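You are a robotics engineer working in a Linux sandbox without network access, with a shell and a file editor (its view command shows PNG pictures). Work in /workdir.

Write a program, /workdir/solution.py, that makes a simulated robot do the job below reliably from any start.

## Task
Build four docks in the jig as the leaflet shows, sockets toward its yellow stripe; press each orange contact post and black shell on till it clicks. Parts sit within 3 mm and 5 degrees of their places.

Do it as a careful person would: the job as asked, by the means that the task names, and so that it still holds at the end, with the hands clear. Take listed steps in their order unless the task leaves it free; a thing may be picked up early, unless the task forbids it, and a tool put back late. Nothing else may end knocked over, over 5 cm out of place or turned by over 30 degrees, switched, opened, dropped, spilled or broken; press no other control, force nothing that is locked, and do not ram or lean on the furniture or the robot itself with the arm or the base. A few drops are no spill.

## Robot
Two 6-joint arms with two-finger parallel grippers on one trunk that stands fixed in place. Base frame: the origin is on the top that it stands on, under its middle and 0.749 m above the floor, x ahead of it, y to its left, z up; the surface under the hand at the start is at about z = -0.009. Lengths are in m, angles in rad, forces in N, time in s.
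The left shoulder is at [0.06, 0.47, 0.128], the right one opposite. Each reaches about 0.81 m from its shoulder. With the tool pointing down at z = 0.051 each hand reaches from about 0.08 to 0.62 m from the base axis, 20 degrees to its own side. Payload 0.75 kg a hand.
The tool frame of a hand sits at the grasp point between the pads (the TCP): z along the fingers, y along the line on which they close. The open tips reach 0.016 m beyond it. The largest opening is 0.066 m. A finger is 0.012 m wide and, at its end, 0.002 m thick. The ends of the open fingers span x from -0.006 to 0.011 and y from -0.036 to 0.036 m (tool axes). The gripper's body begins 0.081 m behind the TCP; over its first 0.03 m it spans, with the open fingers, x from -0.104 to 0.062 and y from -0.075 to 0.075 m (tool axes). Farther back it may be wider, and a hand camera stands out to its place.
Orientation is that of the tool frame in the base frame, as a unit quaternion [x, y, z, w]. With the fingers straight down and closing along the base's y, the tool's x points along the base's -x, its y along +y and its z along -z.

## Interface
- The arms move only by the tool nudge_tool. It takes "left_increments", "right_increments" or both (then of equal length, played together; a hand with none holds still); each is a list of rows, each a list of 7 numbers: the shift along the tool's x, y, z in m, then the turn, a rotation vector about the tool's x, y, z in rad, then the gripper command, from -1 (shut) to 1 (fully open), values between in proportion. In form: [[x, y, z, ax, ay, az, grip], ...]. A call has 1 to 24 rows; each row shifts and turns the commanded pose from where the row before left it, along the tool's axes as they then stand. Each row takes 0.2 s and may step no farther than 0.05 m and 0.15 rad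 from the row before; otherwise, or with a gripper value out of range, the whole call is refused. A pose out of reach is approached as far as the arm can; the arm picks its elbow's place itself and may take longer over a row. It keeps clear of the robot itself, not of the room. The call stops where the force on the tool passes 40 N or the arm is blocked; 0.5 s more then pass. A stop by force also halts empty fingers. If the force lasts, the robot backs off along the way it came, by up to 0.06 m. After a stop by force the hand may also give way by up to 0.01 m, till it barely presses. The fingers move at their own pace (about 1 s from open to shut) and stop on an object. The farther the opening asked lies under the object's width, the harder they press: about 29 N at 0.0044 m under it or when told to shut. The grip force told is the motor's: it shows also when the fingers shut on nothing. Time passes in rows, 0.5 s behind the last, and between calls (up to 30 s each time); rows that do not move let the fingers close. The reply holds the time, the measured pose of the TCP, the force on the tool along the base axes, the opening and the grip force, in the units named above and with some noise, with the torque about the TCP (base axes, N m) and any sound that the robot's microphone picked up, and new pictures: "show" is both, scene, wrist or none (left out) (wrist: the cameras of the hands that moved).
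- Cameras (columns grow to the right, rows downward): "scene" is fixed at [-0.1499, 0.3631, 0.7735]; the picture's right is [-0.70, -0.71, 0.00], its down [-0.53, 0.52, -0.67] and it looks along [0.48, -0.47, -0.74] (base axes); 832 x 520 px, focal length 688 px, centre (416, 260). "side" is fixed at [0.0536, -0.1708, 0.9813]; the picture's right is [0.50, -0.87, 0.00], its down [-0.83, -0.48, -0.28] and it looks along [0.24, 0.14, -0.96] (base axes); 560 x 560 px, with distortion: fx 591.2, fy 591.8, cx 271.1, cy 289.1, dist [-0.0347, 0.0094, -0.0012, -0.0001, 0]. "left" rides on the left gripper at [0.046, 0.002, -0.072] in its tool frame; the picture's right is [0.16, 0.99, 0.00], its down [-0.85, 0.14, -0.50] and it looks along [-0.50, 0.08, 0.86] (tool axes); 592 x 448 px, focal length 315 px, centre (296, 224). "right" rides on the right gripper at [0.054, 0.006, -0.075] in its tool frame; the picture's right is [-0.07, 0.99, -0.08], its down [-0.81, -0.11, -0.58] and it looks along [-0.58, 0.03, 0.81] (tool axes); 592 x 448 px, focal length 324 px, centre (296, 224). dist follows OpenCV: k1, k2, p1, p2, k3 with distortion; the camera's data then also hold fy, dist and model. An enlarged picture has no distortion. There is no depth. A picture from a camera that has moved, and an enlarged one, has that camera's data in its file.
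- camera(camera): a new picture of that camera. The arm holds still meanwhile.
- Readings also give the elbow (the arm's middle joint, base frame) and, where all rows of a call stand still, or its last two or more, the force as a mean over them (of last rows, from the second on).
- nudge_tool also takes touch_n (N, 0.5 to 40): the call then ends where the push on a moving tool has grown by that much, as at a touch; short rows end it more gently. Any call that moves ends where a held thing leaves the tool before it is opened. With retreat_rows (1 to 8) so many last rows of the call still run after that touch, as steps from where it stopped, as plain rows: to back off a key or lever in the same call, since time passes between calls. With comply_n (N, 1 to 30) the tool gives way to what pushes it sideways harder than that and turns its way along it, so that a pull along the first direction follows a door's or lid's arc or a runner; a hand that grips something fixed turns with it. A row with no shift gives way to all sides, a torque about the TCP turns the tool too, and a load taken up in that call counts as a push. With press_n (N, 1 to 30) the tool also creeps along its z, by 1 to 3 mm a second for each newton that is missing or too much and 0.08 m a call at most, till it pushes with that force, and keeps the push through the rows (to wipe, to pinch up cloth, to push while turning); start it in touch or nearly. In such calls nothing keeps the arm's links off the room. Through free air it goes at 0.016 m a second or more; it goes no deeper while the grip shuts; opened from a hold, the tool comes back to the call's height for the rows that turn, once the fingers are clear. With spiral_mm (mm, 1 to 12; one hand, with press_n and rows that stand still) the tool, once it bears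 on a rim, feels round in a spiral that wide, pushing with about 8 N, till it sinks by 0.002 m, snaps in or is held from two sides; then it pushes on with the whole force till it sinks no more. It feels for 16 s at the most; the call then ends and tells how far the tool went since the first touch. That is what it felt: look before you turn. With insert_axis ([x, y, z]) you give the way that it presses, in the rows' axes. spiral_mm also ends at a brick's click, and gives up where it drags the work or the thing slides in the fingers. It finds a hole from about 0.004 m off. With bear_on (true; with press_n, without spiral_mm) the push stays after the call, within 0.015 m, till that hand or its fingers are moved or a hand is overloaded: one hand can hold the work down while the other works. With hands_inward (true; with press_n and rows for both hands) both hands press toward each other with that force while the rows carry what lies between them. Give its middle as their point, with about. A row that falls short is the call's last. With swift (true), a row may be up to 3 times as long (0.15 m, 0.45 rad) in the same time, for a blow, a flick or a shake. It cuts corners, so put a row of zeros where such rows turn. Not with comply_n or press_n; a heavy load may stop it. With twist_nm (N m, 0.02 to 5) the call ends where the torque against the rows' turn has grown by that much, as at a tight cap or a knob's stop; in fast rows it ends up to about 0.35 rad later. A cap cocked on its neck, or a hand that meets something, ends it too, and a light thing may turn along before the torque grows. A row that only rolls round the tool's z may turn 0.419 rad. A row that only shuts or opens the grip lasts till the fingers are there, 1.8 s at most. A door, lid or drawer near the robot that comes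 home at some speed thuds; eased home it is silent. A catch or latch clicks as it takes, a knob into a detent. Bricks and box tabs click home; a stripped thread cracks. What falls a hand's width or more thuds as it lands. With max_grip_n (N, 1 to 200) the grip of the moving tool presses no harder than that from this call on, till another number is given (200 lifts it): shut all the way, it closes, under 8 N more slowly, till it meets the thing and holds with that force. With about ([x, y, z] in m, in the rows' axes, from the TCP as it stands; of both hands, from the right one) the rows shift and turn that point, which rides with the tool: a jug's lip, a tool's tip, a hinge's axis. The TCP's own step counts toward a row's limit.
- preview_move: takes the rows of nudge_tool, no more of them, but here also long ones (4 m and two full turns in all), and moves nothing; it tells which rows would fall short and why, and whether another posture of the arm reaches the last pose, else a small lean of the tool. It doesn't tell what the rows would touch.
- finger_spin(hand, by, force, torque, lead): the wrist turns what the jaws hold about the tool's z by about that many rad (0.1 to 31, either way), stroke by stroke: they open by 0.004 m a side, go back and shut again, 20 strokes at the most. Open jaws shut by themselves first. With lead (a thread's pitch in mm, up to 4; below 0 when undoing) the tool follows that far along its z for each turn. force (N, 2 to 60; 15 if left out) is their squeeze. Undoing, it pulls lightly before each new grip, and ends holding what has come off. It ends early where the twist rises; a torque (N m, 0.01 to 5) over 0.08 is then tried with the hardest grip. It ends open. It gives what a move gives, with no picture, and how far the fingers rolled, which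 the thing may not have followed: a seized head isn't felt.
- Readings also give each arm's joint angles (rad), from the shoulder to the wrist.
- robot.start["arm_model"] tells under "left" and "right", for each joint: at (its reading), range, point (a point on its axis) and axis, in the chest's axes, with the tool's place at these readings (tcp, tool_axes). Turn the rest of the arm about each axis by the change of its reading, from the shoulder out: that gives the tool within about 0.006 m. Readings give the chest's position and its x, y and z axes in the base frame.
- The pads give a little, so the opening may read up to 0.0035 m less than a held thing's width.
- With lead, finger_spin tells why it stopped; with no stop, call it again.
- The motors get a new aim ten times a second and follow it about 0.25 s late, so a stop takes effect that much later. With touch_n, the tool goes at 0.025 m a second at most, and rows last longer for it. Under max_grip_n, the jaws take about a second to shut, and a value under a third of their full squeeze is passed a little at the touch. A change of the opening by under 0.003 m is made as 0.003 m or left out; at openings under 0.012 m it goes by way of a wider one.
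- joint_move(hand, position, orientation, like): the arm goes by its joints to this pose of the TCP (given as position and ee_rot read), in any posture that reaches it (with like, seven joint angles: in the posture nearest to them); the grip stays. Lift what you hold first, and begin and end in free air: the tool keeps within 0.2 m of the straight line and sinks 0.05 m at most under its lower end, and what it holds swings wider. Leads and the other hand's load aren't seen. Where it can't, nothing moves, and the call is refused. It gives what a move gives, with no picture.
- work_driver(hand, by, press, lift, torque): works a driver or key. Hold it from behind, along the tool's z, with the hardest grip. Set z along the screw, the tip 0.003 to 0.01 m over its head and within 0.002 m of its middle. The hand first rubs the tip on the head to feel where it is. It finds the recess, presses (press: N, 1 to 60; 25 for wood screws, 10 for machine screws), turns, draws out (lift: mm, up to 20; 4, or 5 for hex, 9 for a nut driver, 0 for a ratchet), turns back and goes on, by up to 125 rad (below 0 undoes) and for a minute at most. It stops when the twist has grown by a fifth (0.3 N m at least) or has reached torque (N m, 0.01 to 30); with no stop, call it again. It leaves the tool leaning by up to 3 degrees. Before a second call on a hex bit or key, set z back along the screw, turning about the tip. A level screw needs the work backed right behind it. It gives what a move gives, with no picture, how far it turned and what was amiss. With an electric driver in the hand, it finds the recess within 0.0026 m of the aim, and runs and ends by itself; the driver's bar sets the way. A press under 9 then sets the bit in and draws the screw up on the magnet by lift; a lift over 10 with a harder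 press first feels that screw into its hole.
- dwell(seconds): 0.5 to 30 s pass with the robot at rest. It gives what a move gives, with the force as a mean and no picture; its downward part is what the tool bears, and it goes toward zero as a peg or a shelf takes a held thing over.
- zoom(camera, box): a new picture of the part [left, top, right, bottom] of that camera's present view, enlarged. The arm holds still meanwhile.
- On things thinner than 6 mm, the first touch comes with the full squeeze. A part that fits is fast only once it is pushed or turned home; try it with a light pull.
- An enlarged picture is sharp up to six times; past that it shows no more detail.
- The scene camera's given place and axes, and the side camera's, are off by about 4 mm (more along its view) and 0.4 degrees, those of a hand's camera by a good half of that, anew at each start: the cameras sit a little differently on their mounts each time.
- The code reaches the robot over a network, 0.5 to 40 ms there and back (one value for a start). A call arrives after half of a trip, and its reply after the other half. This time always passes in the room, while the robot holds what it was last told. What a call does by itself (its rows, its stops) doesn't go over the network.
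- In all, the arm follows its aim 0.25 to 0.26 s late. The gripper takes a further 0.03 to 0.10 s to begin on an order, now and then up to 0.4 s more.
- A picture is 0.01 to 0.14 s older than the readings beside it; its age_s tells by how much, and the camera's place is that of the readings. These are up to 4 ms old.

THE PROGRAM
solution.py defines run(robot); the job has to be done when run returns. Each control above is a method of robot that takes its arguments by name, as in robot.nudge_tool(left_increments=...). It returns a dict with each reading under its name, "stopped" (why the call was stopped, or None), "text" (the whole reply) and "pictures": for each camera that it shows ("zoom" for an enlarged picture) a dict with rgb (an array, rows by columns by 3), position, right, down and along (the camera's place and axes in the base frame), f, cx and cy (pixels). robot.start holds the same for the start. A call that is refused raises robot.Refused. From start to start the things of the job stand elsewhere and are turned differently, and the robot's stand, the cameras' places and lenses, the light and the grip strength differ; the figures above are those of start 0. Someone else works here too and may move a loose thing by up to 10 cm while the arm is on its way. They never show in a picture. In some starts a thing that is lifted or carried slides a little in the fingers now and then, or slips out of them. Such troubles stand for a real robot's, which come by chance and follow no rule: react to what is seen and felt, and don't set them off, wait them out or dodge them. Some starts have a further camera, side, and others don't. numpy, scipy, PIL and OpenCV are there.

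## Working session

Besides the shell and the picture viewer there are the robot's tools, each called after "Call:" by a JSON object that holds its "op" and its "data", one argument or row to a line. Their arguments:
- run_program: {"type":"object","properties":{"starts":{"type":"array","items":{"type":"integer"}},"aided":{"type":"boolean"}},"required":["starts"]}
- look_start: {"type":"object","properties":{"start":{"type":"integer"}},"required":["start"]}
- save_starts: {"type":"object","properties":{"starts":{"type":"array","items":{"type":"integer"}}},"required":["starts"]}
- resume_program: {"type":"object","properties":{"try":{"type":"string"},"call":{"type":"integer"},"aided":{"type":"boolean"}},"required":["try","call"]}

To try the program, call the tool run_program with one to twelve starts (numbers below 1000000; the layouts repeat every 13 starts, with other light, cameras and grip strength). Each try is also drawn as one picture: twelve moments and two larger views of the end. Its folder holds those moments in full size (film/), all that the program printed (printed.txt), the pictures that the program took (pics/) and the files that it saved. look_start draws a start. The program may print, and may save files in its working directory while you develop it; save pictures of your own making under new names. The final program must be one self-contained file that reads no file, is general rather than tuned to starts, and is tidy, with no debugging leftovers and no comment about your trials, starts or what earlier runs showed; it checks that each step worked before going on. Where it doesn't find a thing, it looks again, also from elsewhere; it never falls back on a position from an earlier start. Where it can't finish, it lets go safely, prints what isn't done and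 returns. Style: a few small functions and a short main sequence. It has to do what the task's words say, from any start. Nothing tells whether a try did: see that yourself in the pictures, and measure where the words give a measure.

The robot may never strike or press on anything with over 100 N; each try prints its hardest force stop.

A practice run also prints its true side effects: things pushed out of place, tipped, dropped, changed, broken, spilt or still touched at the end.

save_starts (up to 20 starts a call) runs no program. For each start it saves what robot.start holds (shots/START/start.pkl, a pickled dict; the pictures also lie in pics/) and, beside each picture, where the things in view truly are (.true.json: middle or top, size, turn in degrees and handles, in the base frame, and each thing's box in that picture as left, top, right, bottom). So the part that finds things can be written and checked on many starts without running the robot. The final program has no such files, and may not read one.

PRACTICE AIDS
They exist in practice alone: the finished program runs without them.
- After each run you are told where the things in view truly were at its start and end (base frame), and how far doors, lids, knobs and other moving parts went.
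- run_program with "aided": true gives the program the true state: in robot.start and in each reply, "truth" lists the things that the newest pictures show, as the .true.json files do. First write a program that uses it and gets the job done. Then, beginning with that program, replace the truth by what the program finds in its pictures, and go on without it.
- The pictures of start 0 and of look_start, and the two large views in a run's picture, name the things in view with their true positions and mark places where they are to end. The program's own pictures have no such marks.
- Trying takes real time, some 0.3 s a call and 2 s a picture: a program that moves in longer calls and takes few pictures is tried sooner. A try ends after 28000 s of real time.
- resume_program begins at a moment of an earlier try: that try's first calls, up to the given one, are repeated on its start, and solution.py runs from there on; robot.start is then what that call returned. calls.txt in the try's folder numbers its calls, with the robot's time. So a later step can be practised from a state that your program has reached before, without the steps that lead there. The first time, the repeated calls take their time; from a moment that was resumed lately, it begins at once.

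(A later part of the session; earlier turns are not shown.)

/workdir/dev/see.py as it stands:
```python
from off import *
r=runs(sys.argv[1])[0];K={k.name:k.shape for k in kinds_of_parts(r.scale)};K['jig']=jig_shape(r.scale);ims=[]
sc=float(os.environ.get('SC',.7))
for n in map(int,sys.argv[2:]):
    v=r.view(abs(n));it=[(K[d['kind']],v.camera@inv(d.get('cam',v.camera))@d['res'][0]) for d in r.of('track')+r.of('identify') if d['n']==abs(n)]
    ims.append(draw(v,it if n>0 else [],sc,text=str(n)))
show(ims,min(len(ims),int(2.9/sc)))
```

```bash
cd /workdir/runs/016_start0; wc notes.txt; awk '/CHECKPOINT/{p=1} p' notes.txt | grep -v identify | cut -c1-190 | head -130
```

```text
  210  3440 19134 notes.txt
[171] CHECKPOINT plate nest 0 [4, 4, 4, 4, 4]
[171] PLAN plate nest 0 1.48 left (-223.7 8.8 -15.6 | -0.1 0.2 -25.1) grip (0.0 0.0 4.0 | 0.0 0.0 90.0) to (-105.4 0.0 0.0 | 0.0 0.0 0.0) spare 14 14 cpu 0.2 lag [-1. 18. -9.  1. -0. -2.]
[180] PLAN plate nest 0 1.47 left (-223.3 7.9 -14.7 | -0.1 -0.3 -25.1) grip (0.0 0.0 4.0 | 0.0 0.0 90.0) to (-105.4 0.0 0.0 | 0.0 0.0 0.0) spare 14 14 cpu 0.2 lag [-1. 14. -9.  2.  1. -3.]
[183]   track plate (-223.7 8.3 -14.0 | -0.2 -0.0 -25.0) 0.97 moved [-0.36 0.38 0.69|0.0 0.3 0.1]
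[186]   track plate (-223.4 8.2 -13.7 | -0.1 0.0 -25.0) 0.98 moved [0.29 -0.07 0.31|0.1 0.0 -0.0]
[193]   track plate (-223.4 8.9 -0.8 | 0.2 -0.3 -25.0) 0.97 moved [0.37 0.81 0.57|0.1 -0.3 0.0]
[196]   miss [-0.71 -0.58 13.23|0.1 -0.1 0.1] sc 0.96 0.97 goal [0.00 0.00 0.00|0.0 0.0 0.0] trim [-0.07 -0.24 0.06|-0.0 -0.0 -0.0] slid 0.1 F(1 -1 2)
[198]   miss [-1.95 -1.65 3.49|-0.3 0.5 0.1] sc 0.96 0.95 goal [0.00 0.00 0.00|0.0 0.0 0.0] trim [-0.17 -0.40 0.38|-0.0 0.0 0.0] slid 0.0 F(-0 2 2)
[200]   miss [-0.44 0.28 5.14|0.3 0.3 -0.0] sc 0.95 0.94 goal [0.00 0.00 0.00|0.0 0.0 0.0] trim [-0.24 -0.49 0.20|-0.0 0.1 0.1] slid 0.1 F(-0 2 -1)
[208]   miss [0.25 0.36 5.14|0.2 0.3 0.0] sc 0.96 0.94 goal [0.00 0.00 0.00|0.0 0.0 0.0] trim [-0.22 -0.23 0.20|-0.0 0.0 0.0] slid 0.0 F(-0 -0 -0)
[210]   miss [1.50 0.56 1.49|-0.1 -0.1 -0.2] sc 0.96 0.96 goal [0.00 0.00 0.00|0.0 0.0 0.0] trim [-0.28 -0.32 0.08|-0.1 0.1 0.1] slid 0.1 F(0 1 4)
[212]   miss [-0.41 0.07 2.02|-0.0 -0.2 -0.2] sc 0.95 0.95 goal [0.00 0.00 0.00|0.0 0.0 0.0] trim [-0.00 -0.37 0.23|-0.1 0.1 0.1] slid 0.1 F(3 -5 -2)
[215]   miss [-0.59 0.27 3.30|0.1 -0.3 -0.2] sc 0.94 0.95 goal [0.00 0.00 0.00|0.0 0.0 0.0] trim [-0.32 -0.25 0.04|-0.0 0.1 0.0] slid 0.0 F(1 -2 -2)
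[218]   miss [0.26 -0.13 5.66|0.1 -0.5 -0.2] sc 0.95 0.96 goal [0.00 0.00 0.00|0.0 0.0 0.0] trim [-0.19 -0.35 0.24|-0.1 0.1 0.0] slid 0.0 F(0 0 -0)
[220]   miss [1.07 1.00 0.99|0.3 -0.6 -0.1] sc 0.95 0.96 goal [0.00 0.00 0.00|0.0 0.0 0.0] trim [-0.23 -0.24 0.23|-0.0 0.1 0.0] slid 0.1 F(-2 5 3)
[221]   push 0 F(1 1 0) [-0.28 0.12 -0.24|0.1 0.2 -0.1] 
[224]   jig (-0.0 0.1 0.1 | 0.3 -0.0 0.1) 1.00
[224]   track plate (-105.2 0.5 -0.3 | -0.7 0.1 0.1) 0.94 moved [-0.55 -0.62 -1.06|-1.1 0.5 0.3]
[224] CHECKPOINT board nest 0 [4, 4, 4, 4, 4]
[224] PLAN board nest 0 5.79 right (103.4 152.4 -8.4 | -0.1 0.1 -0.0) grip (0.0 -8.4 4.6 | 0.0 -8.0 90.0) to (-105.4 0.0 5.3 | 0.0 0.0 0.0) spare 14 9 cpu 0.6 lag [-2. 13. -6.  1. -2. -3.]
[234] PLAN board nest 0 5.22 right (101.3 154.0 -5.8 | 0.8 0.3 -0.2) grip (0.0 -8.4 4.6 | 0.0 -8.0 90.0) to (-105.4 0.0 5.3 | 0.0 0.0 0.0) spare 14 9 cpu 0.6 lag [-1. 15. -5.  1. -2. -3.]
[237]   track board (102.1 153.4 -5.6 | -0.0 -0.0 -0.2) 0.92 moved [0.76 -0.52 0.28|-0.8 -0.3 0.0]
[240]   track board (102.1 153.7 -5.6 | 0.0 0.2 -0.1) 0.92 moved [-0.05 0.23 -0.02|0.1 0.2 0.1]
[246]   track board (102.1 153.5 3.1 | 0.3 -0.1 -0.2) 0.94 moved [0.18 0.45 -0.25|0.3 -0.3 -0.2]
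[249]   miss [-0.55 0.17 24.60|-0.3 -0.0 0.2] sc 0.96 0.94 0.91 goal [0.39 0.79 -1.13|-0.0 0.0 0.1] trim [-0.46 1.18 -0.47|-0.1 -0.1 0.0] slid 0.3 F(-0 -1 2)
[251]   miss [-1.10 0.17 16.72|0.1 -0.2 0.0] sc 0.95 0.89 0.94 goal [0.41 0.75 -0.88|-0.0 0.0 -0.0] trim [-0.34 0.91 -0.54|-0.2 -0.2 -0.0] slid 0.1 F(0 2 3)
[255]   miss [-0.43 0.18 16.03|-0.1 -0.4 -0.2] sc 0.96 0.87 0.92 goal [0.37 0.74 -0.84|-0.0 -0.0 -0.0] trim [-0.12 1.19 -0.66|-0.2 -0.4 0.0] slid 0.1 F(-3 -7 0)
[257]   miss [-0.39 0.59 -0.02|0.3 -0.3 -0.4] sc 0.95 0.83 0.95 goal [-0.36 0.92 -1.01|-0.0 -0.0 0.0] trim [-0.39 1.09 -0.21|-0.1 -0.6 -0.0] slid 0.1 F(1 2 3)
[258]   push 0 F(-2 -5 -2) [-0.23 -0.31 0.36|-0.1 0.1 0.0] 
[261]   jig (-0.4 0.1 0.6 | -0.0 -0.1 0.1) 0.96
[261]   track board (-106.1 1.2 4.2 | 0.1 -0.5 -0.2) 0.96 moved [0.26 0.02 -0.42|-0.1 -0.3 0.2]
[261]   track plate (-105.6 1.0 -1.0 | 0.1 -0.3 -0.2) 0.95 moved [0.17 0.10 -0.01|0.6 -0.1 -0.2]
[261] CHECKPOINT ring nest 0 [4, 4, 4, 4, 4]
[261] PLAN ring nest 0 3.23 left (-108.6 86.5 -10.0 | -0.1 0.1 -25.2) grip (0.0 0.0 2.8 | 0.0 0.0 135.0) to (-105.4 10.6 6.7 | 0.0 0.0 -60.0) spare 14 14 cpu 9.7 lag [ 4. 14. -8. -1.  2.  4.
[272] PLAN ring nest 0 3.32 left (-170.7 81.4 -14.2 | 0.3 -0.2 -2.6) grip (0.0 0.0 2.8 | 0.0 0.0 45.0) to (-105.4 10.6 6.7 | 0.0 0.0 30.0) spare 14 14 cpu 9.8 lag [ 1. 12. -4. -0. -2.  0.]
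[276]   track ring (-171.6 82.0 -13.7 | 0.1 -0.0 -3.8) 1.00 moved [-0.91 0.57 0.43|-0.2 0.1 -1.2]
[279]   track ring (-171.6 82.0 -13.7 | 0.1 -0.1 -3.2) 0.99 moved [0.03 0.01 0.04|-0.0 -0.0 0.6]
[286]   track ring (-171.9 81.8 -3.6 | -0.1 0.2 -2.6) 1.00 moved [0.26 0.31 -0.05|0.1 0.0 0.6]
[289]   miss [0.30 -0.04 22.48|-0.7 -0.1 -0.9] sc 0.99 0.94 0.96 goal [-0.45 0.68 -0.43|0.0 -0.0 -0.1] trim [0.05 0.08 0.12|-0.4 0.0 -0.1] slid 0.1 F(0 1 2)
[291]   miss [0.03 0.22 14.70|0.0 -0.2 0.6] sc 1.00 0.94 0.96 goal [-0.46 0.66 -0.34|-0.0 -0.0 -0.1] trim [0.10 -0.32 0.12|-0.4 0.1 -0.1] slid 0.1 F(1 -1 1)
[293]   miss [-0.01 0.33 -0.27|0.4 -0.3 -0.7] sc 0.99 0.88 0.91 goal [0.33 0.67 0.05|-0.0 -0.0 -0.2] trim [-0.06 -0.46 0.39|-0.4 0.1 -0.1] slid 0.2 F(-1 3 4)
[294]   push 0 F(0 1 2) [-0.01 -0.00 -0.09|-0.0 0.0 -0.0] 
[297]   jig (-0.1 -0.3 0.1 | 0.1 0.0 0.0) 0.96
[297]   track ring (-105.0 12.0 6.0 | 0.3 -0.8 29.2) 0.96 moved [0.09 0.41 -0.46|0.2 -0.2 0.0]
[297]   track board (-105.4 1.1 4.8 | -0.5 0.2 -0.0) 0.98 moved [0.75 -0.08 0.60|-0.6 0.6 0.2]
[297]   track plate (-105.1 0.7 -0.3 | -1.0 0.1 -0.3) 0.99 moved [0.02 0.01 -0.33|-1.0 0.3 -0.1]
[297] CHECKPOINT post nest 0 [4, 4, 4, 4, 4]
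[297] PLAN post nest 0 2.01 right (40.8 82.6 -18.7 | 0.3 -0.4 -1.5) grip (0.0 0.0 14.1 | 0.0 0.0 90.0) to (-105.4 -8.4 7.9 | 0.0 0.0 0.0) spare 14 14 cpu 0.2 lag [-4. 17. -7.  2. -0. -4.]
[307] PLAN post nest 0 1.80 right (41.8 80.5 -15.9 | -0.4 -1.2 -1.6) grip (0.0 0.0 14.1 | 0.0 0.0 90.0) to (-105.4 -8.4 7.9 | 0.0 0.0 0.0) spare 14 14 cpu 0.3 lag [-3. 15. -3.  2. -4. -2.]
[310]   track post (41.8 80.5 -14.9 | -0.0 1.0 -0.7) 0.89 moved [-0.02 -0.01 0.98|0.4 2.2 0.9]
[313]   track post (41.8 80.5 -14.0 | 0.4 1.4 0.6) 0.87 moved [-0.01 -0.04 0.84|0.4 0.4 1.3]
[319]   track post (43.0 80.3 -4.9 | -0.4 0.8 2.0) 0.95 moved [0.24 0.17 -0.15|-0.7 -0.4 1.4]
[322]   miss [0.36 -0.34 18.92|0.1 0.4 -0.6] sc 0.94 0.91 0.99 goal [0.19 1.11 -0.97|-0.0 0.0 0.2] trim [-0.30 1.29 -0.66|-0.1 -0.2 0.1] slid 0.2 F(1 5 3)
[324]   miss [1.07 -0.57 8.79|-0.3 -0.3 0.4] sc 0.96 0.86 0.90 goal [0.23 1.20 -0.96|-0.0 0.0 0.2] trim [0.10 1.25 -0.96|-0.1 -0.2 0.1] slid 0.1 F(-0 -3 0)
[334]   miss [-0.57 -0.37 9.06|-0.5 -0.0 0.1] sc 0.95 0.84 0.94 goal [0.13 1.25 -0.98|0.0 0.0 -0.0] trim [-0.21 1.08 -0.64|-0.2 -0.4 -0.1] slid 0.1 F(2 2 -1)
[336]   miss [0.65 0.38 7.77|-0.7 -0.5 -0.1] sc 0.96 0.84 0.94 goal [-0.03 1.20 -0.76|0.0 0.0 0.0] trim [-0.12 0.94 -0.51|-0.4 -0.5 -0.1] slid 0.5 F(3 8 2)
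[347]   miss [-0.11 -0.15 10.98|-0.7 -0.7 -0.2] sc 0.91 0.83 0.97 goal [-0.10 1.08 -0.45|-0.0 0.0 0.2] trim [-0.16 0.85 -0.40|-0.6 -0.4 -0.1] slid 0.6 F(-2 -6 -1)
[349]   miss [-0.36 1.00 2.69|0.4 1.6 0.9] sc 0.95 0.84 0.92 goal [-1.18 1.26 -0.64|-0.0 -0.0 0.1] trim [-0.37 1.02 0.03|-0.6 -0.2 -0.0] slid 0.8 F(4 11 1)
[350]   push 6 F(1 5 11) [1.87 -0.03 -2.38|0.0 -0.4 0.0] 
[351]   push 9 F(0 5 13) [0.07 0.05 0.01|-0.1 0.0 -0.1] 
[352]   push 12 F(0 2 12) [0.12 0.02 -0.12|0.1 0.2 -0.0] 
[353]   push 15 F(3 11 19) [1.02 -0.62 -1.10|-0.0 -0.0 0.0] snap
[354]   push 0 F(1 5 2) [-0.37 -0.32 0.41|0.0 0.1 0.0] 
[357]   jig (-0.0 0.0 -0.1 | 0.2 -0.0 -0.0) 0.96
[357]   track post (-105.0 -8.2 8.8 | 0.4 1.1 2.0) 0.93 moved [-0.79 -1.13 2.00|-0.0 -0.3 1.0]
[357]   track ring (-104.4 10.5 6.6 | -0.1 -0.6 28.6) 0.98 moved [0.57 -1.49 0.66|-0.5 -0.1 -0.5]
[357]   track board (-104.6 0.1 4.9 | -0.2 -0.1 0.5) 0.99 moved [2.00 -1.16 0.24|-0.1 -0.0 0.3]
[357]   track plate (-105.0 0.0 -0.3 | -0.7 0.1 0.1) 0.96 moved [0.08 -0.65 -0.05|0.3 -0.0 0.4]
[357] CHECKPOINT shell nest 0 [4, 4, 4, 4, 4]
[357] PLAN shell nest 0 2.24 right (215.3 21.1 -18.1 | 0.4 -1.0 33.6) grip (0.0 0.0 15.1 | 0.0 0.0 90.0) to (-105.4 0.0 2.5 | 0.0 0.0 0.0) spare 14 14 cpu 0.2 lag [  2.  14. -10.  -3.  -0.  
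[361] PLAN shell nest 0 2.82 right (296.1 130.5 -15.3 | 1.8 -1.4 37.0) grip (0.0 0.0 15.1 | 0.0 0.0 90.0) to (-105.4 0.0 2.5 | 0.0 0.0 0.0) spare 14 14 cpu 0.1 lag [ 4. 13. -6. -3. -2.  1.]
[365]   track shell (296.9 130.4 -13.3 | 2.3 -1.2 36.8) 0.87 moved [0.82 -0.07 2.01|0.2 0.5 -0.2]
[367]   track shell (296.8 130.4 -13.5 | 2.4 -1.1 37.0) 0.86 moved [-0.12 0.01 -0.23|0.1 0.1 0.1]
[371]   track shell (295.5 130.3 -2.8 | 1.5 -2.2 36.4) 0.80 moved [-0.13 0.98 -2.20|-0.1 -1.4 -0.7]
[376]   miss [-1.78 1.40 49.84|-2.3 1.8 0.2] sc 0.83 0.99 0.97 goal [0.60 0.14 -0.20|-0.0 0.0 0.3] trim [-0.19 1.02 -0.70|-0.2 0.0 -0.0] slid 1.4 F(0 2 1)
[378]   miss [-1.40 -1.63 33.32|0.7 0.5 0.3] sc 0.83 0.99 0.96 goal [0.56 0.20 -0.50|-0.0 0.0 0.1] trim [-0.24 1.24 -0.59|-0.2 0.0 -0.1] slid 3.4 F(1 3 2)
[380]   miss [0.67 -0.55 28.90|0.8 -0.2 0.3] sc 0.83 0.99 0.97 goal [0.45 0.20 -0.72|-0.0 0.0 0.1] trim [-0.14 1.19 -0.60|-0.2 -0.0 -0.1] slid 0.2 F(-2 -6 0)
[382]   miss [0.65 0.45 9.92|-0.1 -0.3 0.1] sc 0.85 0.95 0.98 goal [0.57 0.29 -1.37|-0.0 0.0 0.0] trim [-0.39 0.97 -0.49|-0.2 -0.1 0.0] slid 0.0 F(0 2 2)
[384]   miss [-0.16 0.57 9.42|0.1 -0.1 0.1] sc 0.85 0.96 0.97 goal [0.59 0.29 -1.05|-0.0 0.0 0.1] trim [-0.26 1.20 -0.52|-0.1 -0.1 -0.0] slid 0.1 F(-2 -6 -2)
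[386]   miss [-0.40 0.01 9.18|-0.0 -0.1 -0.0] sc 0.83 0.95 0.94 goal [0.53 0.25 -0.83|-0.0 0.0 0.1] trim [-0.40 1.33 -0.30|-0.1 -0.0 -0.0] slid 0.1 F(2 6 0)
[388]   miss [-0.41 -0.06 9.69|-0.1 -0.0 0.2] sc 0.85 0.94 0.94 goal [0.67 0.35 -1.37|-0.0 0.0 -0.1] trim [-0.31 1.32 -0.33|-0.1 -0.0 -0.0] slid 0.1 F(-0 -1 -0)
[392]   miss [0.50 -0.42 9.94|0.1 -0.3 -0.0] sc 0.86 0.90 0.96 goal [0.61 0.43 -1.81|-0.0 0.0 0.1] trim [-0.21 1.14 -0.69|-0.0 -0.1 0.0] slid 0.2 F(0 -0 1)
[394]   miss [0.14 -0.31 10.27|0.0 -0.2 0.1] sc 0.84 0.95 0.93 goal [0.58 0.46 -1.98|-0.0 0.0 0.1] trim [-0.34 1.15 -0.57|-0.1 -0.0 -0.0] slid 0.0 F(-1 -0 0)
[396]   track plate (-105.7 2.7 -1.2 | -0.9 0.1 0.1) 0.00 moved [-0.90 2.21 0.75|0.0 0.0 0.0]
[396]   miss [-1.51 1.03 1.43|0.1 0.6 -0.1] sc 0.89 0.84 0.00 goal [0.58 0.46 -1.98|-0.0 0.0 0.1] trim [-0.29 1.07 -0.39|-0.1 -0.1 0.1] slid 0.0 F(3 7 13)
[397]   push 6 F(-1 -0 14) [0.06 0.04 -0.09|-0.0 0.0 -0.0] 
[398]   push 9 F(1 1 15) [0.34 -0.10 -0.00|0.0 0.1 -0.0] 
[399]   push 12 F(4 9 20) [0.88 -0.54 0.10|-0.2 0.2 -0.1] 
[400]   push 15 F(3 9 20) [0.28 -0.22 -0.67|0.1 0.2 0.1] snap
[401]   push 0 F(-1 -3 4) [-0.46 -0.37 0.16|-0.1 0.1 -0.0] 
[404]   jig (-0.1 -0.1 -0.5 | 0.5 0.2 0.1) 0.97
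[404]   track shell (-105.7 0.9 -2.4 | -0.7 2.7 1.0) 0.85 moved [-0.32 0.65 -3.88|-0.6 1.6 1.1]
[404] PRINT Nest 1: a shell is not in its seat; trying again.
[411] CHECKPOINT shell nest 0 [4, 4, 4, 4, 2]
[411] PLAN shell nest 0 2.88 right (219.5 104.8 -16.7 | -0.1 2.0 -136.4) grip (0.0 0.0 15.1 | 0.0 0.0 90.0) to (-105.4 0.0 2.5 | 0.0 0.0 0.0) spare 14 14 cpu 0.1 lag [ 1. 12. -3.  2. -4.  0.
[417] PLAN shell nest 0 2.75 right (220.4 104.1 -15.0 | 0.2 -0.7 -136.2) grip (0.0 0.0 15.1 | 0.0 0.0 90.0) to (-105.4 0.0 2.5 | 0.0 0.0 0.0) spare 14 14 cpu 0.1 lag [ 1. 13. -6.  2.  0.  0.
[421]   track shell (220.6 104.5 -14.2 | 1.5 -0.4 -136.0) 0.84 moved [0.25 0.40 0.73|-0.8 -1.1 0.2]
[424]   track shell (220.6 104.3 -14.3 | 1.8 -0.7 -135.8) 0.81 moved [-0.08 -0.28 -0.06|-0.4 0.0 0.1]
[428]   track shell (220.9 102.7 -3.8 | 1.1 -0.3 -135.4) 0.84 moved [0.90 -1.24 -2.25|0.8 0.1 0.2]
[433]   miss [-0.77 2.06 50.39|-2.1 0.5 0.3] sc 0.84 0.98 0.78 goal [0.78 -0.36 3.67|-0.0 0.0 -0.3] trim [-0.31 1.66 -0.75|-0.3 -0.1 -0.2] slid 0.9 F(4 9 1)
[435]   miss [0.24 -0.54 33.17|-0.5 0.1 -0.5] sc 0.81 0.99 0.82 goal [0.57 -0.54 2.94|-0.0 0.0 0.2] trim [-0.08 1.34 -0.77|-0.3 -0.1 -0.1] slid 0.5 F(5 11 3)
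[439]   miss [-0.24 2.02 28.66|8.6 -0.6 -0.5] sc 0.85 0.99 0.68 goal [0.34 0.54 3.50|-0.0 0.0 0.2] trim [-0.30 1.30 -0.62|-0.3 -0.1 -0.0] slid 2.2 F(1 4 8)
[452]   miss [0.49 1.99 23.53|13.7 -0.4 -0.2] sc 0.88 0.98 0.85 goal [0.22 0.19 4.57|-0.0 0.0 0.2] trim [-0.62 0.72 -0.41|-0.4 -0.1 0.0] slid 3.3 F(0 2 5)
[465]   track plate (-103.6 -1.8 4.6 | -0.9 0.1 0.2) 0.00 moved [1.54 -1.98 0.00|0.0 0.0 0.0]
[465]   miss [-0.27 -0.36 28.42|0.8 0.7 -0.2] sc 0.85 0.88 0.00 goal [0.22 0.19 4.57|-0.0 0.0 0.2] trim [-1.17 0.94 -0.24|-0.4 -0.1 0.0] slid 0.0 F(2 5 -0)
[467]   track plate (-103.6 -1.8 4.6 | -0.9 0.1 0.2) 0.00 moved [1.54 -1.99 0.00|0.0 0.0 0.0]
[467]   miss [-0.19 -0.25 17.01|0.3 0.7 -0.2] sc 0.86 0.92 0.00 goal [0.22 0.19 4.57|-0.0 0.0 0.2] trim [-1.15 0.24 -0.96|-0.5 -0.0 -0.0] slid 2.6 F(-3 -9 7)
[471]   track plate (-103.6 -1.8 4.6 | -0.9 0.1 0.2) 0.00 moved [1.54 -1.98 0.00|0.0 0.0 0.0]
[471]   miss [-0.73 0.23 16.70|-0.5 0.5 -0.2] sc 0.86 0.91 0.00 goal [0.22 0.19 4.57|-0.0 0.0 0.2] trim [-1.17 0.37 -0.95|-0.5 -0.0 -0.1] slid 0.2 F(-1 -6 16)
[475]   track plate (-103.7 -1.8 4.6 | -0.9 0.1 0.2) 0.00 moved [1.53 -1.99 0.00|0.0 0.0 0.0]
[475]   miss [-1.26 0.73 14.49|0.6 3.3 -0.1] sc 0.87 0.92 0.00 goal [0.22 0.19 4.57|-0.0 0.0 0.2] trim [-1.04 0.27 -1.00|-0.5 -0.0 -0.0] slid 2.4 F(-4 -9 10)
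[479]   track plate (-103.7 -1.8 4.6 | -0.9 0.1 0.2) 0.00 moved [1.53 -2.00 0.00|0.0 0.0 0.0]
[479]   miss [-0.86 0.09 14.29|0.8 3.2 -0.2] sc 0.86 0.94 0.00 goal [0.22 0.19 4.57|-0.0 0.0 0.2] trim [-0.98 0.45 -0.59|-0.6 0.0 -0.1] slid 0.2 F(5 8 17)
[483]   track plate (-103.6 -1.8 4.6 | -0.9 0.1 0.2) 0.00 moved [1.54 -1.99 0.00|0.0 0.0 0.0]
[483]   miss [-0.55 -0.53 12.75|0.5 3.7 0.1] sc 0.86 0.94 0.00 goal [0.22 0.19 4.57|-0.0 0.0 0.2] trim [-1.07 0.56 -0.61|-0.7 0.1 -0.2] slid 1.6 F(3 1 17)
[487]   track plate (-103.7 -1.8 4.6 | -0.9 0.1 0.2) 0.00 moved [1.53 -2.00 0.00|0.0 0.0 0.0]
[487]   miss [-0.45 -0.57 14.41|1.1 2.7 -0.3] sc 0.86 0.94 0.00 goal [0.22 0.19 4.57|-0.0 0.0 0.2] trim [-1.16 0.57 -0.73|-0.5 -0.1 -0.0] slid 1.5 F(1 0 13)
[490] PRINT Nest 1: a pose is out of the right arm's reach; trying again.
[490] PRINT  File "solution.py", line 1258, in run
    try: (globals().get('main') or _main)(REC)
         ~~~~~~~~~~~~~~~~~~~~~~~~~~~~~~~~^^^^^
  File "solution.py", line 1216, in run
    work(bench)
    ~~~~^^^^^^^
  File "solution.py", line 1222, in work
    build_dock(bench, nest)
    ~~~~~~~~~~^^^^^^^^^^^^^
  File "solution.py", line 1210, in build_dock
    add_part(bench, bench.kinds[len(dock)], nest)
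    ~~~~~~~~^^^^^^^^^^^^^^^^^^^^^^^^^^^^^^^^^^^^^
```

```bash
cd /workdir/dev; SC=0.95 python see.py '016_start0' 365 371 384 394 396 404 && echo ok
```

```text
ok
```

```bash
cd /workdir/runs/016_start5; wc notes.txt; awk '/CHECKPOINT/{p=1} p' notes.txt | grep -v identify | sed -e 's/ trim \[[^]]*\]//' -e 's/cpu.*//' | cut -c1-170 | head -135
```

```text
  445  8246 44065 notes.txt
[113] CHECKPOINT plate nest 0 [4, 4, 4, 4, 4]
[113] PLAN plate nest 0 1.35 left (-216.7 28.6 -17.2 | 0.4 -0.6 -5.5) grip (0.0 0.0 4.2 | 0.0 0.0 90.0) to (-110.4 0.0 0.0 | 0.0 0.0 0.0) spare 14 14 
[119] PLAN plate nest 0 1.34 left (-217.6 27.9 -15.5 | -0.1 -0.5 -5.7) grip (0.0 0.0 4.2 | 0.0 0.0 90.0) to (-110.4 0.0 0.0 | 0.0 0.0 0.0) spare 14 14 
[122]   track plate (-218.1 28.1 -14.9 | -0.2 0.0 -5.5) 0.94 moved [-0.51 0.25 0.55|-0.1 0.5 0.2]
[124]   track plate (-218.1 28.1 -14.7 | -0.3 -0.0 -5.5) 0.93 moved [0.07 -0.05 0.20|-0.1 -0.0 0.0]
[130]   track plate (-216.4 29.1 -2.0 | 0.2 -0.5 -5.3) 0.93 moved [-0.12 0.58 -0.04|0.2 -0.0 0.1]
[133]   miss [-0.18 -1.18 13.97|0.2 -0.3 -0.2] sc 0.96 0.86 goal [0.00 0.00 0.00|0.0 0.0 0.0] slid 0.2 F(-2 2 2)
[135]   miss [-1.27 0.13 4.96|-0.4 0.2 -0.2] sc 0.95 0.88 goal [0.00 0.00 0.00|0.0 0.0 0.0] slid 0.1 F(0 1 1)
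[137]   miss [-0.43 -0.07 5.45|-0.3 0.0 -0.1] sc 0.96 0.85 goal [0.00 0.00 0.00|0.0 0.0 0.0] slid 0.0 F(-1 3 -0)
[150]   miss [-0.23 0.79 3.83|0.2 -0.1 -0.0] sc 0.96 0.84 goal [0.00 0.00 0.00|0.0 0.0 0.0] slid 0.0 F(0 1 -1)
[163]   miss [0.52 0.12 3.89|0.5 -0.1 -0.1] sc 0.94 0.87 goal [0.00 0.00 0.00|0.0 0.0 0.0] slid 0.0 F(1 -1 -0)
[171]   miss [0.11 0.17 4.13|0.7 0.2 -0.2] sc 0.96 0.88 goal [0.00 0.00 0.00|0.0 0.0 0.0] slid 0.0 F(0 1 0)
[173]   miss [0.40 -0.33 -0.09|-0.1 -0.2 -0.1] sc 0.95 0.87 goal [0.00 0.00 0.00|0.0 0.0 0.0] slid 0.1 F(-0 1 5)
[174]   push 0 F(1 -2 -1) [-0.31 -0.28 0.29|-0.1 0.1 0.1] 
[177]   jig (0.2 -0.7 -0.2 | 0.1 0.2 -0.1) 0.99
[177]   track plate (-110.4 -0.2 -0.3 | -0.3 -0.4 -0.1) 0.92 moved [-0.02 0.40 -0.52|-0.0 -0.3 -0.1]
[177] CHECKPOINT board nest 0 [4, 4, 4, 4, 4]
[177] PLAN board nest 0 4.25 left (-107.2 160.4 -8.0 | -0.3 -0.3 -0.0) grip (0.0 -8.8 4.8 | 0.0 -8.0 90.0) to (-110.4 0.0 5.6 | 0.0 0.0 0.0) spare 14 9 
[181] PLAN board nest 0 4.32 left (-106.5 160.7 -7.9 | 0.1 -0.7 0.1) grip (0.0 -8.8 4.8 | 0.0 -8.0 90.0) to (-110.4 0.0 5.6 | 0.0 0.0 0.0) spare 14 9 
[184]   track board (-107.2 161.0 -8.1 | -0.5 -0.2 0.1) 0.92 moved [-0.73 0.25 -0.20|-0.6 0.6 -0.0]
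[186]   track board (-107.2 160.9 -8.0 | -0.5 -0.2 0.0) 0.92 moved [0.00 -0.07 0.12|-0.0 0.0 -0.1]
[191]   track board (-107.5 160.6 1.7 | -0.3 -0.2 0.4) 0.93 moved [-0.11 0.25 0.04|0.4 -0.3 0.2]
[194]   miss [-0.34 -0.23 23.73|-0.1 0.2 0.0] sc 0.95 0.96 0.94 goal [0.11 -0.07 -0.37|-0.0 -0.0 -0.1] slid 0.1 F(1 0 2)
[196]   miss [-0.01 -0.71 15.64|-0.3 -0.1 -0.0] sc 0.96 0.91 0.90 goal [0.10 -0.06 -0.44|-0.0 -0.0 -0.1] slid 0.1 F(-0 -2 2)
[198]   miss [0.04 0.58 15.80|0.1 0.1 -0.0] sc 0.93 0.90 0.89 goal [0.09 -0.02 -0.54|-0.0 -0.0 -0.1] slid 0.1 F(-1 1 -1)
[200]   miss [0.23 -0.48 -0.11|0.1 -0.6 -0.2] sc 0.95 0.86 0.87 goal [0.17 -0.01 -0.76|-0.0 -0.0 -0.1] slid 0.1 F(0 -0 10)
[201]   push 0 F(0 1 3) [0.01 0.09 0.00|0.0 -0.0 0.0] 
[204]   jig (0.3 -0.0 0.3 | 0.2 -0.2 -0.0) 0.95
[204]   track board (-110.1 -0.7 5.2 | -0.3 -0.2 -0.2) 0.92 moved [-0.07 -0.35 0.46|-0.4 0.5 0.1]
[204]   track plate (-110.3 -0.2 -0.3 | -0.3 0.1 0.0) 0.89 moved [-0.04 -0.14 0.45|0.1 0.4 0.2]
[204] CHECKPOINT ring nest 0 [4, 4, 4, 4, 4]
[204] PLAN ring nest 0 4.45 left (-150.0 105.8 -13.6 | 0.5 -0.6 -31.0) grip (0.0 0.0 2.9 | 0.0 0.0 105.0) to (-110.4 11.1 7.0 | 0.0 0.0 -30.0) spare 14 14 
[209] PLAN ring nest 0 4.53 left (-22.6 90.6 -8.8 | 0.5 0.3 -0.7) grip (0.0 0.0 2.9 | 0.0 0.0 75.0) to (-110.4 11.1 7.0 | 0.0 0.0 0.0) spare 14 14 
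[213]   track ring (-21.9 90.7 -10.5 | 0.1 0.1 -2.4) 0.97 moved [0.68 0.06 -1.74|-0.4 -0.2 -1.7]
[215]   track ring (-21.8 90.8 -10.4 | -0.0 0.1 -2.9) 0.96 moved [0.07 0.09 0.05|-0.2 -0.0 -0.5]
[221]   track ring (-22.5 90.2 -0.1 | -0.2 0.0 -2.7) 1.00 moved [-0.02 0.02 0.06|-0.1 -0.2 0.3]
[224]   miss [-0.93 -0.23 24.02|-0.8 0.2 0.4] sc 0.98 0.84 0.96 goal [0.09 -0.06 -0.59|-0.0 -0.0 -0.0] slid 0.2 F(-0 -0 2)
[226]   miss [0.88 -1.28 12.91|-0.5 -0.1 0.7] sc 1.00 0.81 0.97 goal [0.10 -0.01 -0.33|-0.0 -0.0 -0.2] slid 0.1 F(0 -0 2)
[229]   miss [-0.02 -0.39 14.82|-0.2 0.3 0.6] sc 1.00 0.86 0.95 goal [0.09 -0.03 -0.36|-0.0 -0.0 -0.1] slid 0.0 F(-1 1 -1)
[231]   miss [-0.04 0.55 -0.19|0.7 -0.4 -0.1] sc 1.00 0.77 0.95 goal [0.16 0.04 -0.37|-0.0 -0.0 -0.1] slid 0.4 F(-1 1 8)
[232]   push 0 F(-1 0 3) [0.08 -0.02 -0.08|-0.0 -0.0 -0.0] 
[235]   jig (0.0 0.1 0.1 | -0.1 0.1 0.0) 0.96
[235]   track ring (-110.3 11.3 7.1 | -0.1 0.3 0.3) 0.96 moved [-0.11 -0.41 0.73|-0.8 0.7 0.6]
[235]   track board (-109.7 -0.5 5.2 | -0.6 -0.2 -0.2) 0.99 moved [0.39 0.27 -0.01|-0.2 -0.0 -0.0]
[235]   track plate (-110.3 -0.1 -0.5 | -0.6 -0.3 -0.2) 0.95 moved [0.04 -0.10 -0.10|-0.1 0.0 -0.1]
[235] CHECKPOINT post nest 0 [4, 4, 4, 4, 4]
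[235] PLAN post nest 0 4.32 right (97.9 103.8 -20.8 | -1.1 0.9 17.7) grip (0.0 0.0 15.8 | 0.0 -16.0 90.0) to (-110.4 -8.8 8.3 | 0.0 0.0 0.0) spare 14 14 
[244] PLAN post nest 0 4.06 right (98.2 103.8 -14.4 | 0.7 0.2 17.1) grip (0.0 0.0 15.8 | 0.0 -16.0 90.0) to (-110.4 -8.8 8.3 | 0.0 0.0 0.0) spare 14 14 
[248]   track post (98.6 105.0 -15.7 | -0.0 0.7 18.4) 0.88 moved [0.43 1.24 -1.32|-0.8 0.3 1.3]
[251]   track post (98.6 104.4 -15.4 | -0.1 0.9 19.8) 0.82 moved [-0.03 -0.62 0.23|-0.1 0.1 1.4]
[256]   track post (98.8 105.0 -5.1 | -1.0 0.2 20.5) 0.96 moved [-0.01 1.30 -0.81|-0.2 -0.6 0.7]
[260]   miss [-1.67 2.87 24.50|0.7 0.5 -0.1] sc 0.98 0.98 0.96 goal [1.15 -0.22 -1.18|-0.0 -0.0 0.2] slid 0.6 F(-0 1 2)
[262]   miss [-1.71 0.19 10.85|0.2 0.8 0.1] sc 0.94 0.97 0.97 goal [1.12 -0.20 -0.97|-0.0 0.0 0.1] slid 0.3 F(0 2 2)
[267]   miss [0.11 -1.06 10.66|1.2 -0.2 -0.3] sc 0.95 0.96 0.96 goal [1.10 -0.14 -1.04|-0.0 0.0 0.1] slid 2.1 F(-0 2 -1)
[280]   miss [0.01 0.70 7.28|-1.2 0.7 0.2] sc 0.95 0.93 0.96 goal [1.09 -0.15 -0.98|-0.0 0.0 0.0] slid 1.7 F(2 5 -1)
[292]   miss [-0.31 -1.46 10.49|2.0 -0.2 -0.5] sc 0.91 0.96 0.96 goal [1.11 -0.12 -0.99|0.0 0.0 0.1] slid 2.2 F(0 3 1)
[300]   miss [-0.09 1.10 7.31|-1.0 -0.2 -1.3] sc 0.94 0.93 0.95 goal [1.10 -0.15 -0.94|0.0 0.0 0.1] slid 2.1 F(1 2 1)
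[313]   miss [-0.34 0.02 8.39|-0.6 1.3 0.5] sc 0.95 0.94 0.97 goal [1.12 -0.15 -0.91|0.0 0.0 0.1] slid 0.2 F(1 6 0)
[315]   miss [-0.61 -0.37 1.16|-1.4 0.6 1.2] sc 0.94 0.89 0.96 goal [1.17 -0.89 -1.07|0.0 0.0 -0.0] slid 1.5 F(-2 -9 0)
[316]   push 6 F(2 -5 8) [0.39 0.42 -0.06|-0.9 0.4 -0.4] 
[317]   push 9 F(6 11 17) [0.63 0.32 -1.60|-0.8 0.3 -0.3] snap
[318]   push 0 F(-3 -7 -2) [-1.01 0.29 3.24|-0.0 0.2 -0.0] 
[321]   jig (-0.1 -0.2 0.4 | -0.1 0.0 0.0) 0.94
[321]   track post (-109.6 -11.9 8.0 | -4.3 0.5 0.2) 0.90 moved [0.53 -2.34 -2.05|-1.1 -1.0 -0.2]
[321]   track ring (-109.7 11.0 6.4 | -0.3 -0.8 0.1) 0.91 moved [0.61 -0.30 -0.69|-0.2 -1.2 -0.2]
[321]   track board (-109.2 -0.6 4.4 | 0.0 -0.4 0.0) 0.97 moved [0.03 0.27 -0.14|-0.1 -0.4 0.1]
[321]   track plate (-109.8 0.3 -1.3 | 0.3 -0.0 0.1) 0.90 moved [0.46 0.39 -0.87|1.0 0.2 0.3]
[321] PRINT Nest 1: a plate is not in its seat; trying again.
[330] CHECKPOINT plate nest 0 [3, 3, 4, 4, 4]
[330] PLAN plate nest 0 1.67 left (-298.9 23.0 -16.5 | 0.1 0.4 -30.0) grip (0.0 0.0 4.2 | 0.0 0.0 90.0) to (-110.4 0.0 0.0 | 0.0 0.0 0.0) spare 14 14 
[339] PLAN plate nest 0 1.68 left (-298.7 22.8 -15.3 | -0.2 -0.5 -29.8) grip (0.0 0.0 4.2 | 0.0 0.0 90.0) to (-110.4 0.0 0.0 | 0.0 0.0 0.0) spare 14 14 
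[342]   track plate (-299.3 23.3 -15.0 | -0.1 -0.2 -29.9) 0.94 moved [-0.60 0.45 0.27|0.2 0.3 -0.1]
[345]   track plate (-299.4 23.2 -14.6 | -0.2 -0.1 -29.8) 0.94 moved [-0.12 -0.02 0.39|-0.0 0.1 0.0]
[349]   track plate (-297.6 23.8 -1.1 | 0.3 0.1 -29.6) 0.95 moved [-0.11 0.06 -0.13|0.1 0.1 0.1]
[352] PRINT Nest 1: the left arm stopped: stopped in row 6 (left hand): the force on the tool passed its limit at 42 N (the readings are from after the stop); the command
[356]   track plate (-295.1 21.8 -2.2 | -9.6 -2.0 -29.8) 0.96 moved [-0.37 -0.72 0.09|-8.9 4.7 -0.4]
[361]   push 0 F(-2 2 7) [0.12 0.23 0.18|0.1 -0.0 0.1] 
[370] CHECKPOINT plate nest 0 [3, 3, 4, 4, 4]
[370] PLAN plate nest 0 1.67 left (-295.6 22.6 -15.9 | -0.2 -0.5 -29.6) grip (0.0 0.0 4.2 | 0.0 0.0 90.0) to (-110.4 0.0 0.0 | 0.0 0.0 0.0) spare 14 14 
[373] PLAN plate nest 0 1.67 left (-295.7 22.5 -15.2 | -0.3 -0.5 -29.6) grip (0.0 0.0 4.2 | 0.0 0.0 90.0) to (-110.4 0.0 0.0 | 0.0 0.0 0.0) spare 14 14 
[376]   track plate (-296.3 23.0 -14.8 | -0.1 -0.2 -29.6) 0.92 moved [-0.64 0.52 0.38|0.3 0.2 0.0]
[380]   track plate (-296.5 22.9 -14.8 | -0.2 -0.1 -29.6) 0.92 moved [-0.23 -0.14 0.01|-0.0 0.1 -0.0]
[384]   track plate (-296.9 23.6 -4.0 | -0.4 0.0 -29.8) 0.95 moved [-0.06 0.12 0.23|0.1 0.1 -0.2]
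[387] PRINT Nest 1: the left arm stopped: stopped in row 6 (left hand): the force on the tool passed its limit at 42 N (the readings are from after the stop); the command
[391]   track plate (-290.9 24.4 0.3 | -2.6 -1.5 -29.6) 0.94 moved [-0.20 -0.24 0.36|-2.7 1.8 -0.1]
[395]   push 0 F(-2 1 10) [0.16 0.11 -0.03|0.0 -0.1 -0.0] 
[402] CHECKPOINT plate nest 0 [3, 3, 4, 4, 4]
[402] PLAN plate nest 0 1.67 left (-293.5 22.2 -15.7 | -0.2 -0.5 -29.5) grip (0.0 0.0 4.2 | 0.0 0.0 90.0) to (-110.4 0.0 0.0 | 0.0 0.0 0.0) spare 14 14 
[405] PLAN plate nest 0 1.67 left (-293.5 22.3 -15.3 | -0.3 -0.5 -29.5) grip (0.0 0.0 4.2 | 0.0 0.0 90.0) to (-110.4 0.0 0.0 | 0.0 0.0 0.0) spare 14 14 
[408]   track plate (-294.2 23.1 -14.7 | -0.1 -0.1 -29.4) 0.93 moved [-0.69 0.77 0.55|0.4 0.2 0.0]
[411]   track plate (-294.2 22.9 -14.8 | -0.1 -0.2 -29.3) 0.95 moved [-0.03 -0.18 -0.07|-0.1 -0.1 0.1]
[415]   track plate (-295.7 23.6 -3.2 | -0.3 0.3 -29.8) 0.95 moved [-0.25 -0.16 0.10|0.0 0.3 -0.0]
[418] PRINT Nest 1: the left arm stopped: stopped in row 5 (left hand): the force on the tool passed its limit at 42 N (the readings are from after the stop); the command
[422]   track plate (-290.2 23.0 1.5 | -1.0 -1.8 -29.7) 0.95 moved [-0.08 -0.12 0.10|-1.7 0.8 -0.1]
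[430]   push 0 F(0 -0 2) [0.11 0.08 0.09|0.0 -0.0 0.0] 
[437] CHECKPOINT plate nest 0 [3, 3, 4, 4, 4]
[437] PLAN plate nest 0 1.66 left (-293.3 22.4 -15.7 | -0.1 -0.4 -30.3) grip (0.0 0.0 4.2 | 0.0 0.0 90.0) to (-110.4 0.0 0.0 | 0.0 0.0 0.0) spare 14 14 
[440] PLAN plate nest 0 1.67 left (-293.3 22.3 -15.3 | -0.2 -0.5 -30.1) grip (0.0 0.0 4.2 | 0.0 0.0 90.0) to (-110.4 0.0 0.0 | 0.0 0.0 0.0) spare 14 14 
[443]   track plate (-294.0 22.6 -14.9 | -0.1 -0.1 -30.0) 0.93 moved [-0.66 0.21 0.44|0.3 0.3 0.1]
[446]   track plate (-294.0 22.7 -14.8 | -0.2 -0.2 -30.0) 0.93 moved [0.05 0.11 0.06|-0.1 -0.0 -0.0]
[451]   track plate (-294.7 23.1 -3.2 | -0.4 -0.0 -30.0) 0.95 moved [-0.20 -0.08 0.11|0.1 0.2 0.2]
[454] PRINT Nest 1: the left arm stopped: stopped in row 6 (left hand): the force on the tool passed its limit at 43 N (the readings are from after the stop); the command
[458]   track plate (-289.0 22.9 -0.0 | -3.3 -1.6 -30.2) 0.94 moved [-0.21 -0.34 0.46|-3.6 2.1 -0.1]
[462]   push 0 F(1 -2 4) [0.17 0.01 0.09|0.0 -0.0 0.1] 
[470] CHECKPOINT plate nest 0 [3, 3, 4, 4, 4]
[470] PLAN plate nest 0 1.66 left (-291.8 23.1 -16.0 | -0.2 -0.5 -30.3) grip (0.0 0.0 4.2 | 0.0 0.0 90.0) to (-110.4 0.0 0.0 | 0.0 0.0 0.0) spare 14 14 
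[473] PLAN plate nest 0 1.66 left (-291.8 23.2 -15.3 | -0.3 -0.4 -30.3) grip (0.0 0.0 4.2 | 0.0 0.0 90.0) to (-110.4 0.0 0.0 | 0.0 0.0 0.0) spare 14 14 
[476]   track plate (-292.3 23.5 -14.7 | -0.2 -0.1 -30.3) 0.94 moved [-0.56 0.29 0.52|0.3 0.3 0.0]
[479]   track plate (-292.6 23.5 -14.8 | -0.2 -0.1 -30.3) 0.93 moved [-0.27 0.00 -0.07|-0.0 0.0 -0.0]
[483]   track plate (-292.8 24.2 -3.8 | -0.1 0.4 -30.1) 0.95 moved [-0.15 0.03 -0.05|0.2 0.1 0.1]
[487]   miss [6.30 0.55 42.29|-3.4 -4.0 -0.5] sc 0.92 0.97 goal [0.00 0.00 0.00|0.0 0.0 0.0] slid 0.8 F(-1 4 38)
[488] PRINT Nest 1: the left arm stopped: stopped in row 14 (left hand): the force on the tool passed its limit at 44 N (the readings are from after the stop); the comman
[492]   track plate (-290.9 24.0 -2.1 | -0.8 -0.8 -30.4) 0.94 moved [0.00 -0.01 -0.40|-1.2 0.7 0.0]
[498]   push 0 F(2 -2 2) [0.19 0.13 0.12|0.1 -0.1 -0.0] 
[506] CHECKPOINT plate nest 0 [3, 3, 4, 4, 4]
[506] PLAN plate nest 0 1.66 left (-290.9 23.0 -15.8 | -0.2 -0.4 -30.2) grip (0.0 0.0 4.2 | 0.0 0.0 90.0) to (-110.4 0.0 0.0 | 0.0 0.0 0.0) spare 14 14 
[509] PLAN plate nest 0 1.67 left (-290.8 23.1 -15.4 | -0.4 -0.6 -30.2) grip (0.0 0.0 4.2 | 0.0 0.0 90.0) to (-110.4 0.0 0.0 | 0.0 0.0 0.0) spare 14 14 
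[512]   track plate (-291.3 23.3 -14.9 | -0.1 -0.3 -30.1) 0.94 moved [-0.55 0.24 0.51|0.4 0.1 0.1]
[514]   track plate (-291.5 23.4 -14.8 | -0.2 -0.1 -30.1) 0.94 moved [-0.12 0.06 0.09|0.0 0.2 -0.0]
[518]   track plate (-291.0 23.2 -3.7 | -0.4 -0.1 -30.1) 0.95 moved [-0.04 0.17 0.13|0.1 -0.0 0.2]
[521] PRINT Nest 1: the left arm stopped: stopped in row 5 (left hand): the force on the tool passed its limit at 43 N (the readings are from after the stop); the command
[525]   track plate (-287.5 23.9 -0.8 | -5.5 -1.7 -30.3) 0.94 moved [-0.33 -0.52 0.72|-5.3 3.3 -0.2]
[531]   push 0 F(-0 -1 -1) [0.00 0.03 0.08|0.0 0.0 0.1] 
[539] CHECKPOINT plate nest 0 [3, 3, 4, 4, 4]
[539] PLAN plate nest 0 1.65 left (-289.2 23.1 -15.7 | -0.1 -0.5 -30.6) grip (0.0 0.0 4.2 | 0.0 0.0 90.0) to (-110.4 0.0 0.0 | 0.0 0.0 0.0) spare 14 14 
[542] PLAN plate nest 0 1.65 left (-289.2 23.1 -15.4 | -0.3 -0.4 -30.7) grip (0.0 0.0 4.2 | 0.0 0.0 90.0) to (-110.4 0.0 0.0 | 0.0 0.0 0.0) spare 14 14 
[545]   track plate (-289.9 23.2 -15.0 | -0.2 -0.1 -30.6) 0.94 moved [-0.67 0.13 0.41|0.2 0.3 0.0]
[548]   track plate (-290.0 23.4 -14.6 | -0.2 -0.1 -30.6) 0.94 moved [-0.07 0.23 0.38|-0.1 -0.0 0.0]
[554]   track plate (-291.5 23.9 -5.1 | -0.6 0.6 -30.2) 0.95 moved [-0.25 -0.18 -0.11|0.1 0.1 0.4]
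[557] PRINT Nest 1: the left arm stopped: stopped in row 6 (left hand): the force on the tool passed its limit at 43 N (the readings are from after the stop); the command
[561]   track plate (-285.0 23.4 0.3 | -1.7 -1.9 -31.0) 0.95 moved [-0.08 -0.18 0.21|-2.2 0.9 -0.1]
[564]   push 0 F(-1 0 5) [0.01 0.01 0.08|0.0 -0.0 0.0] 
[572] CHECKPOINT plate nest 0 [3, 3, 4, 4, 4]
[572] PLAN plate nest 0 1.64 left (-286.3 24.1 -16.1 | -0.0 -0.5 -30.9) grip (0.0 0.0 4.2 | 0.0 0.0 90.0) to (-110.4 0.0 0.0 | 0.0 0.0 0.0) spare 14 14 
[575] PLAN plate nest 0 1.65 left (-286.5 24.0 -15.3 | -0.2 -0.5 -30.8) grip (0.0 0.0 4.2 | 0.0 0.0 90.0) to (-110.4 0.0 0.0 | 0.0 0.0 0.0) spare 14 14 
```

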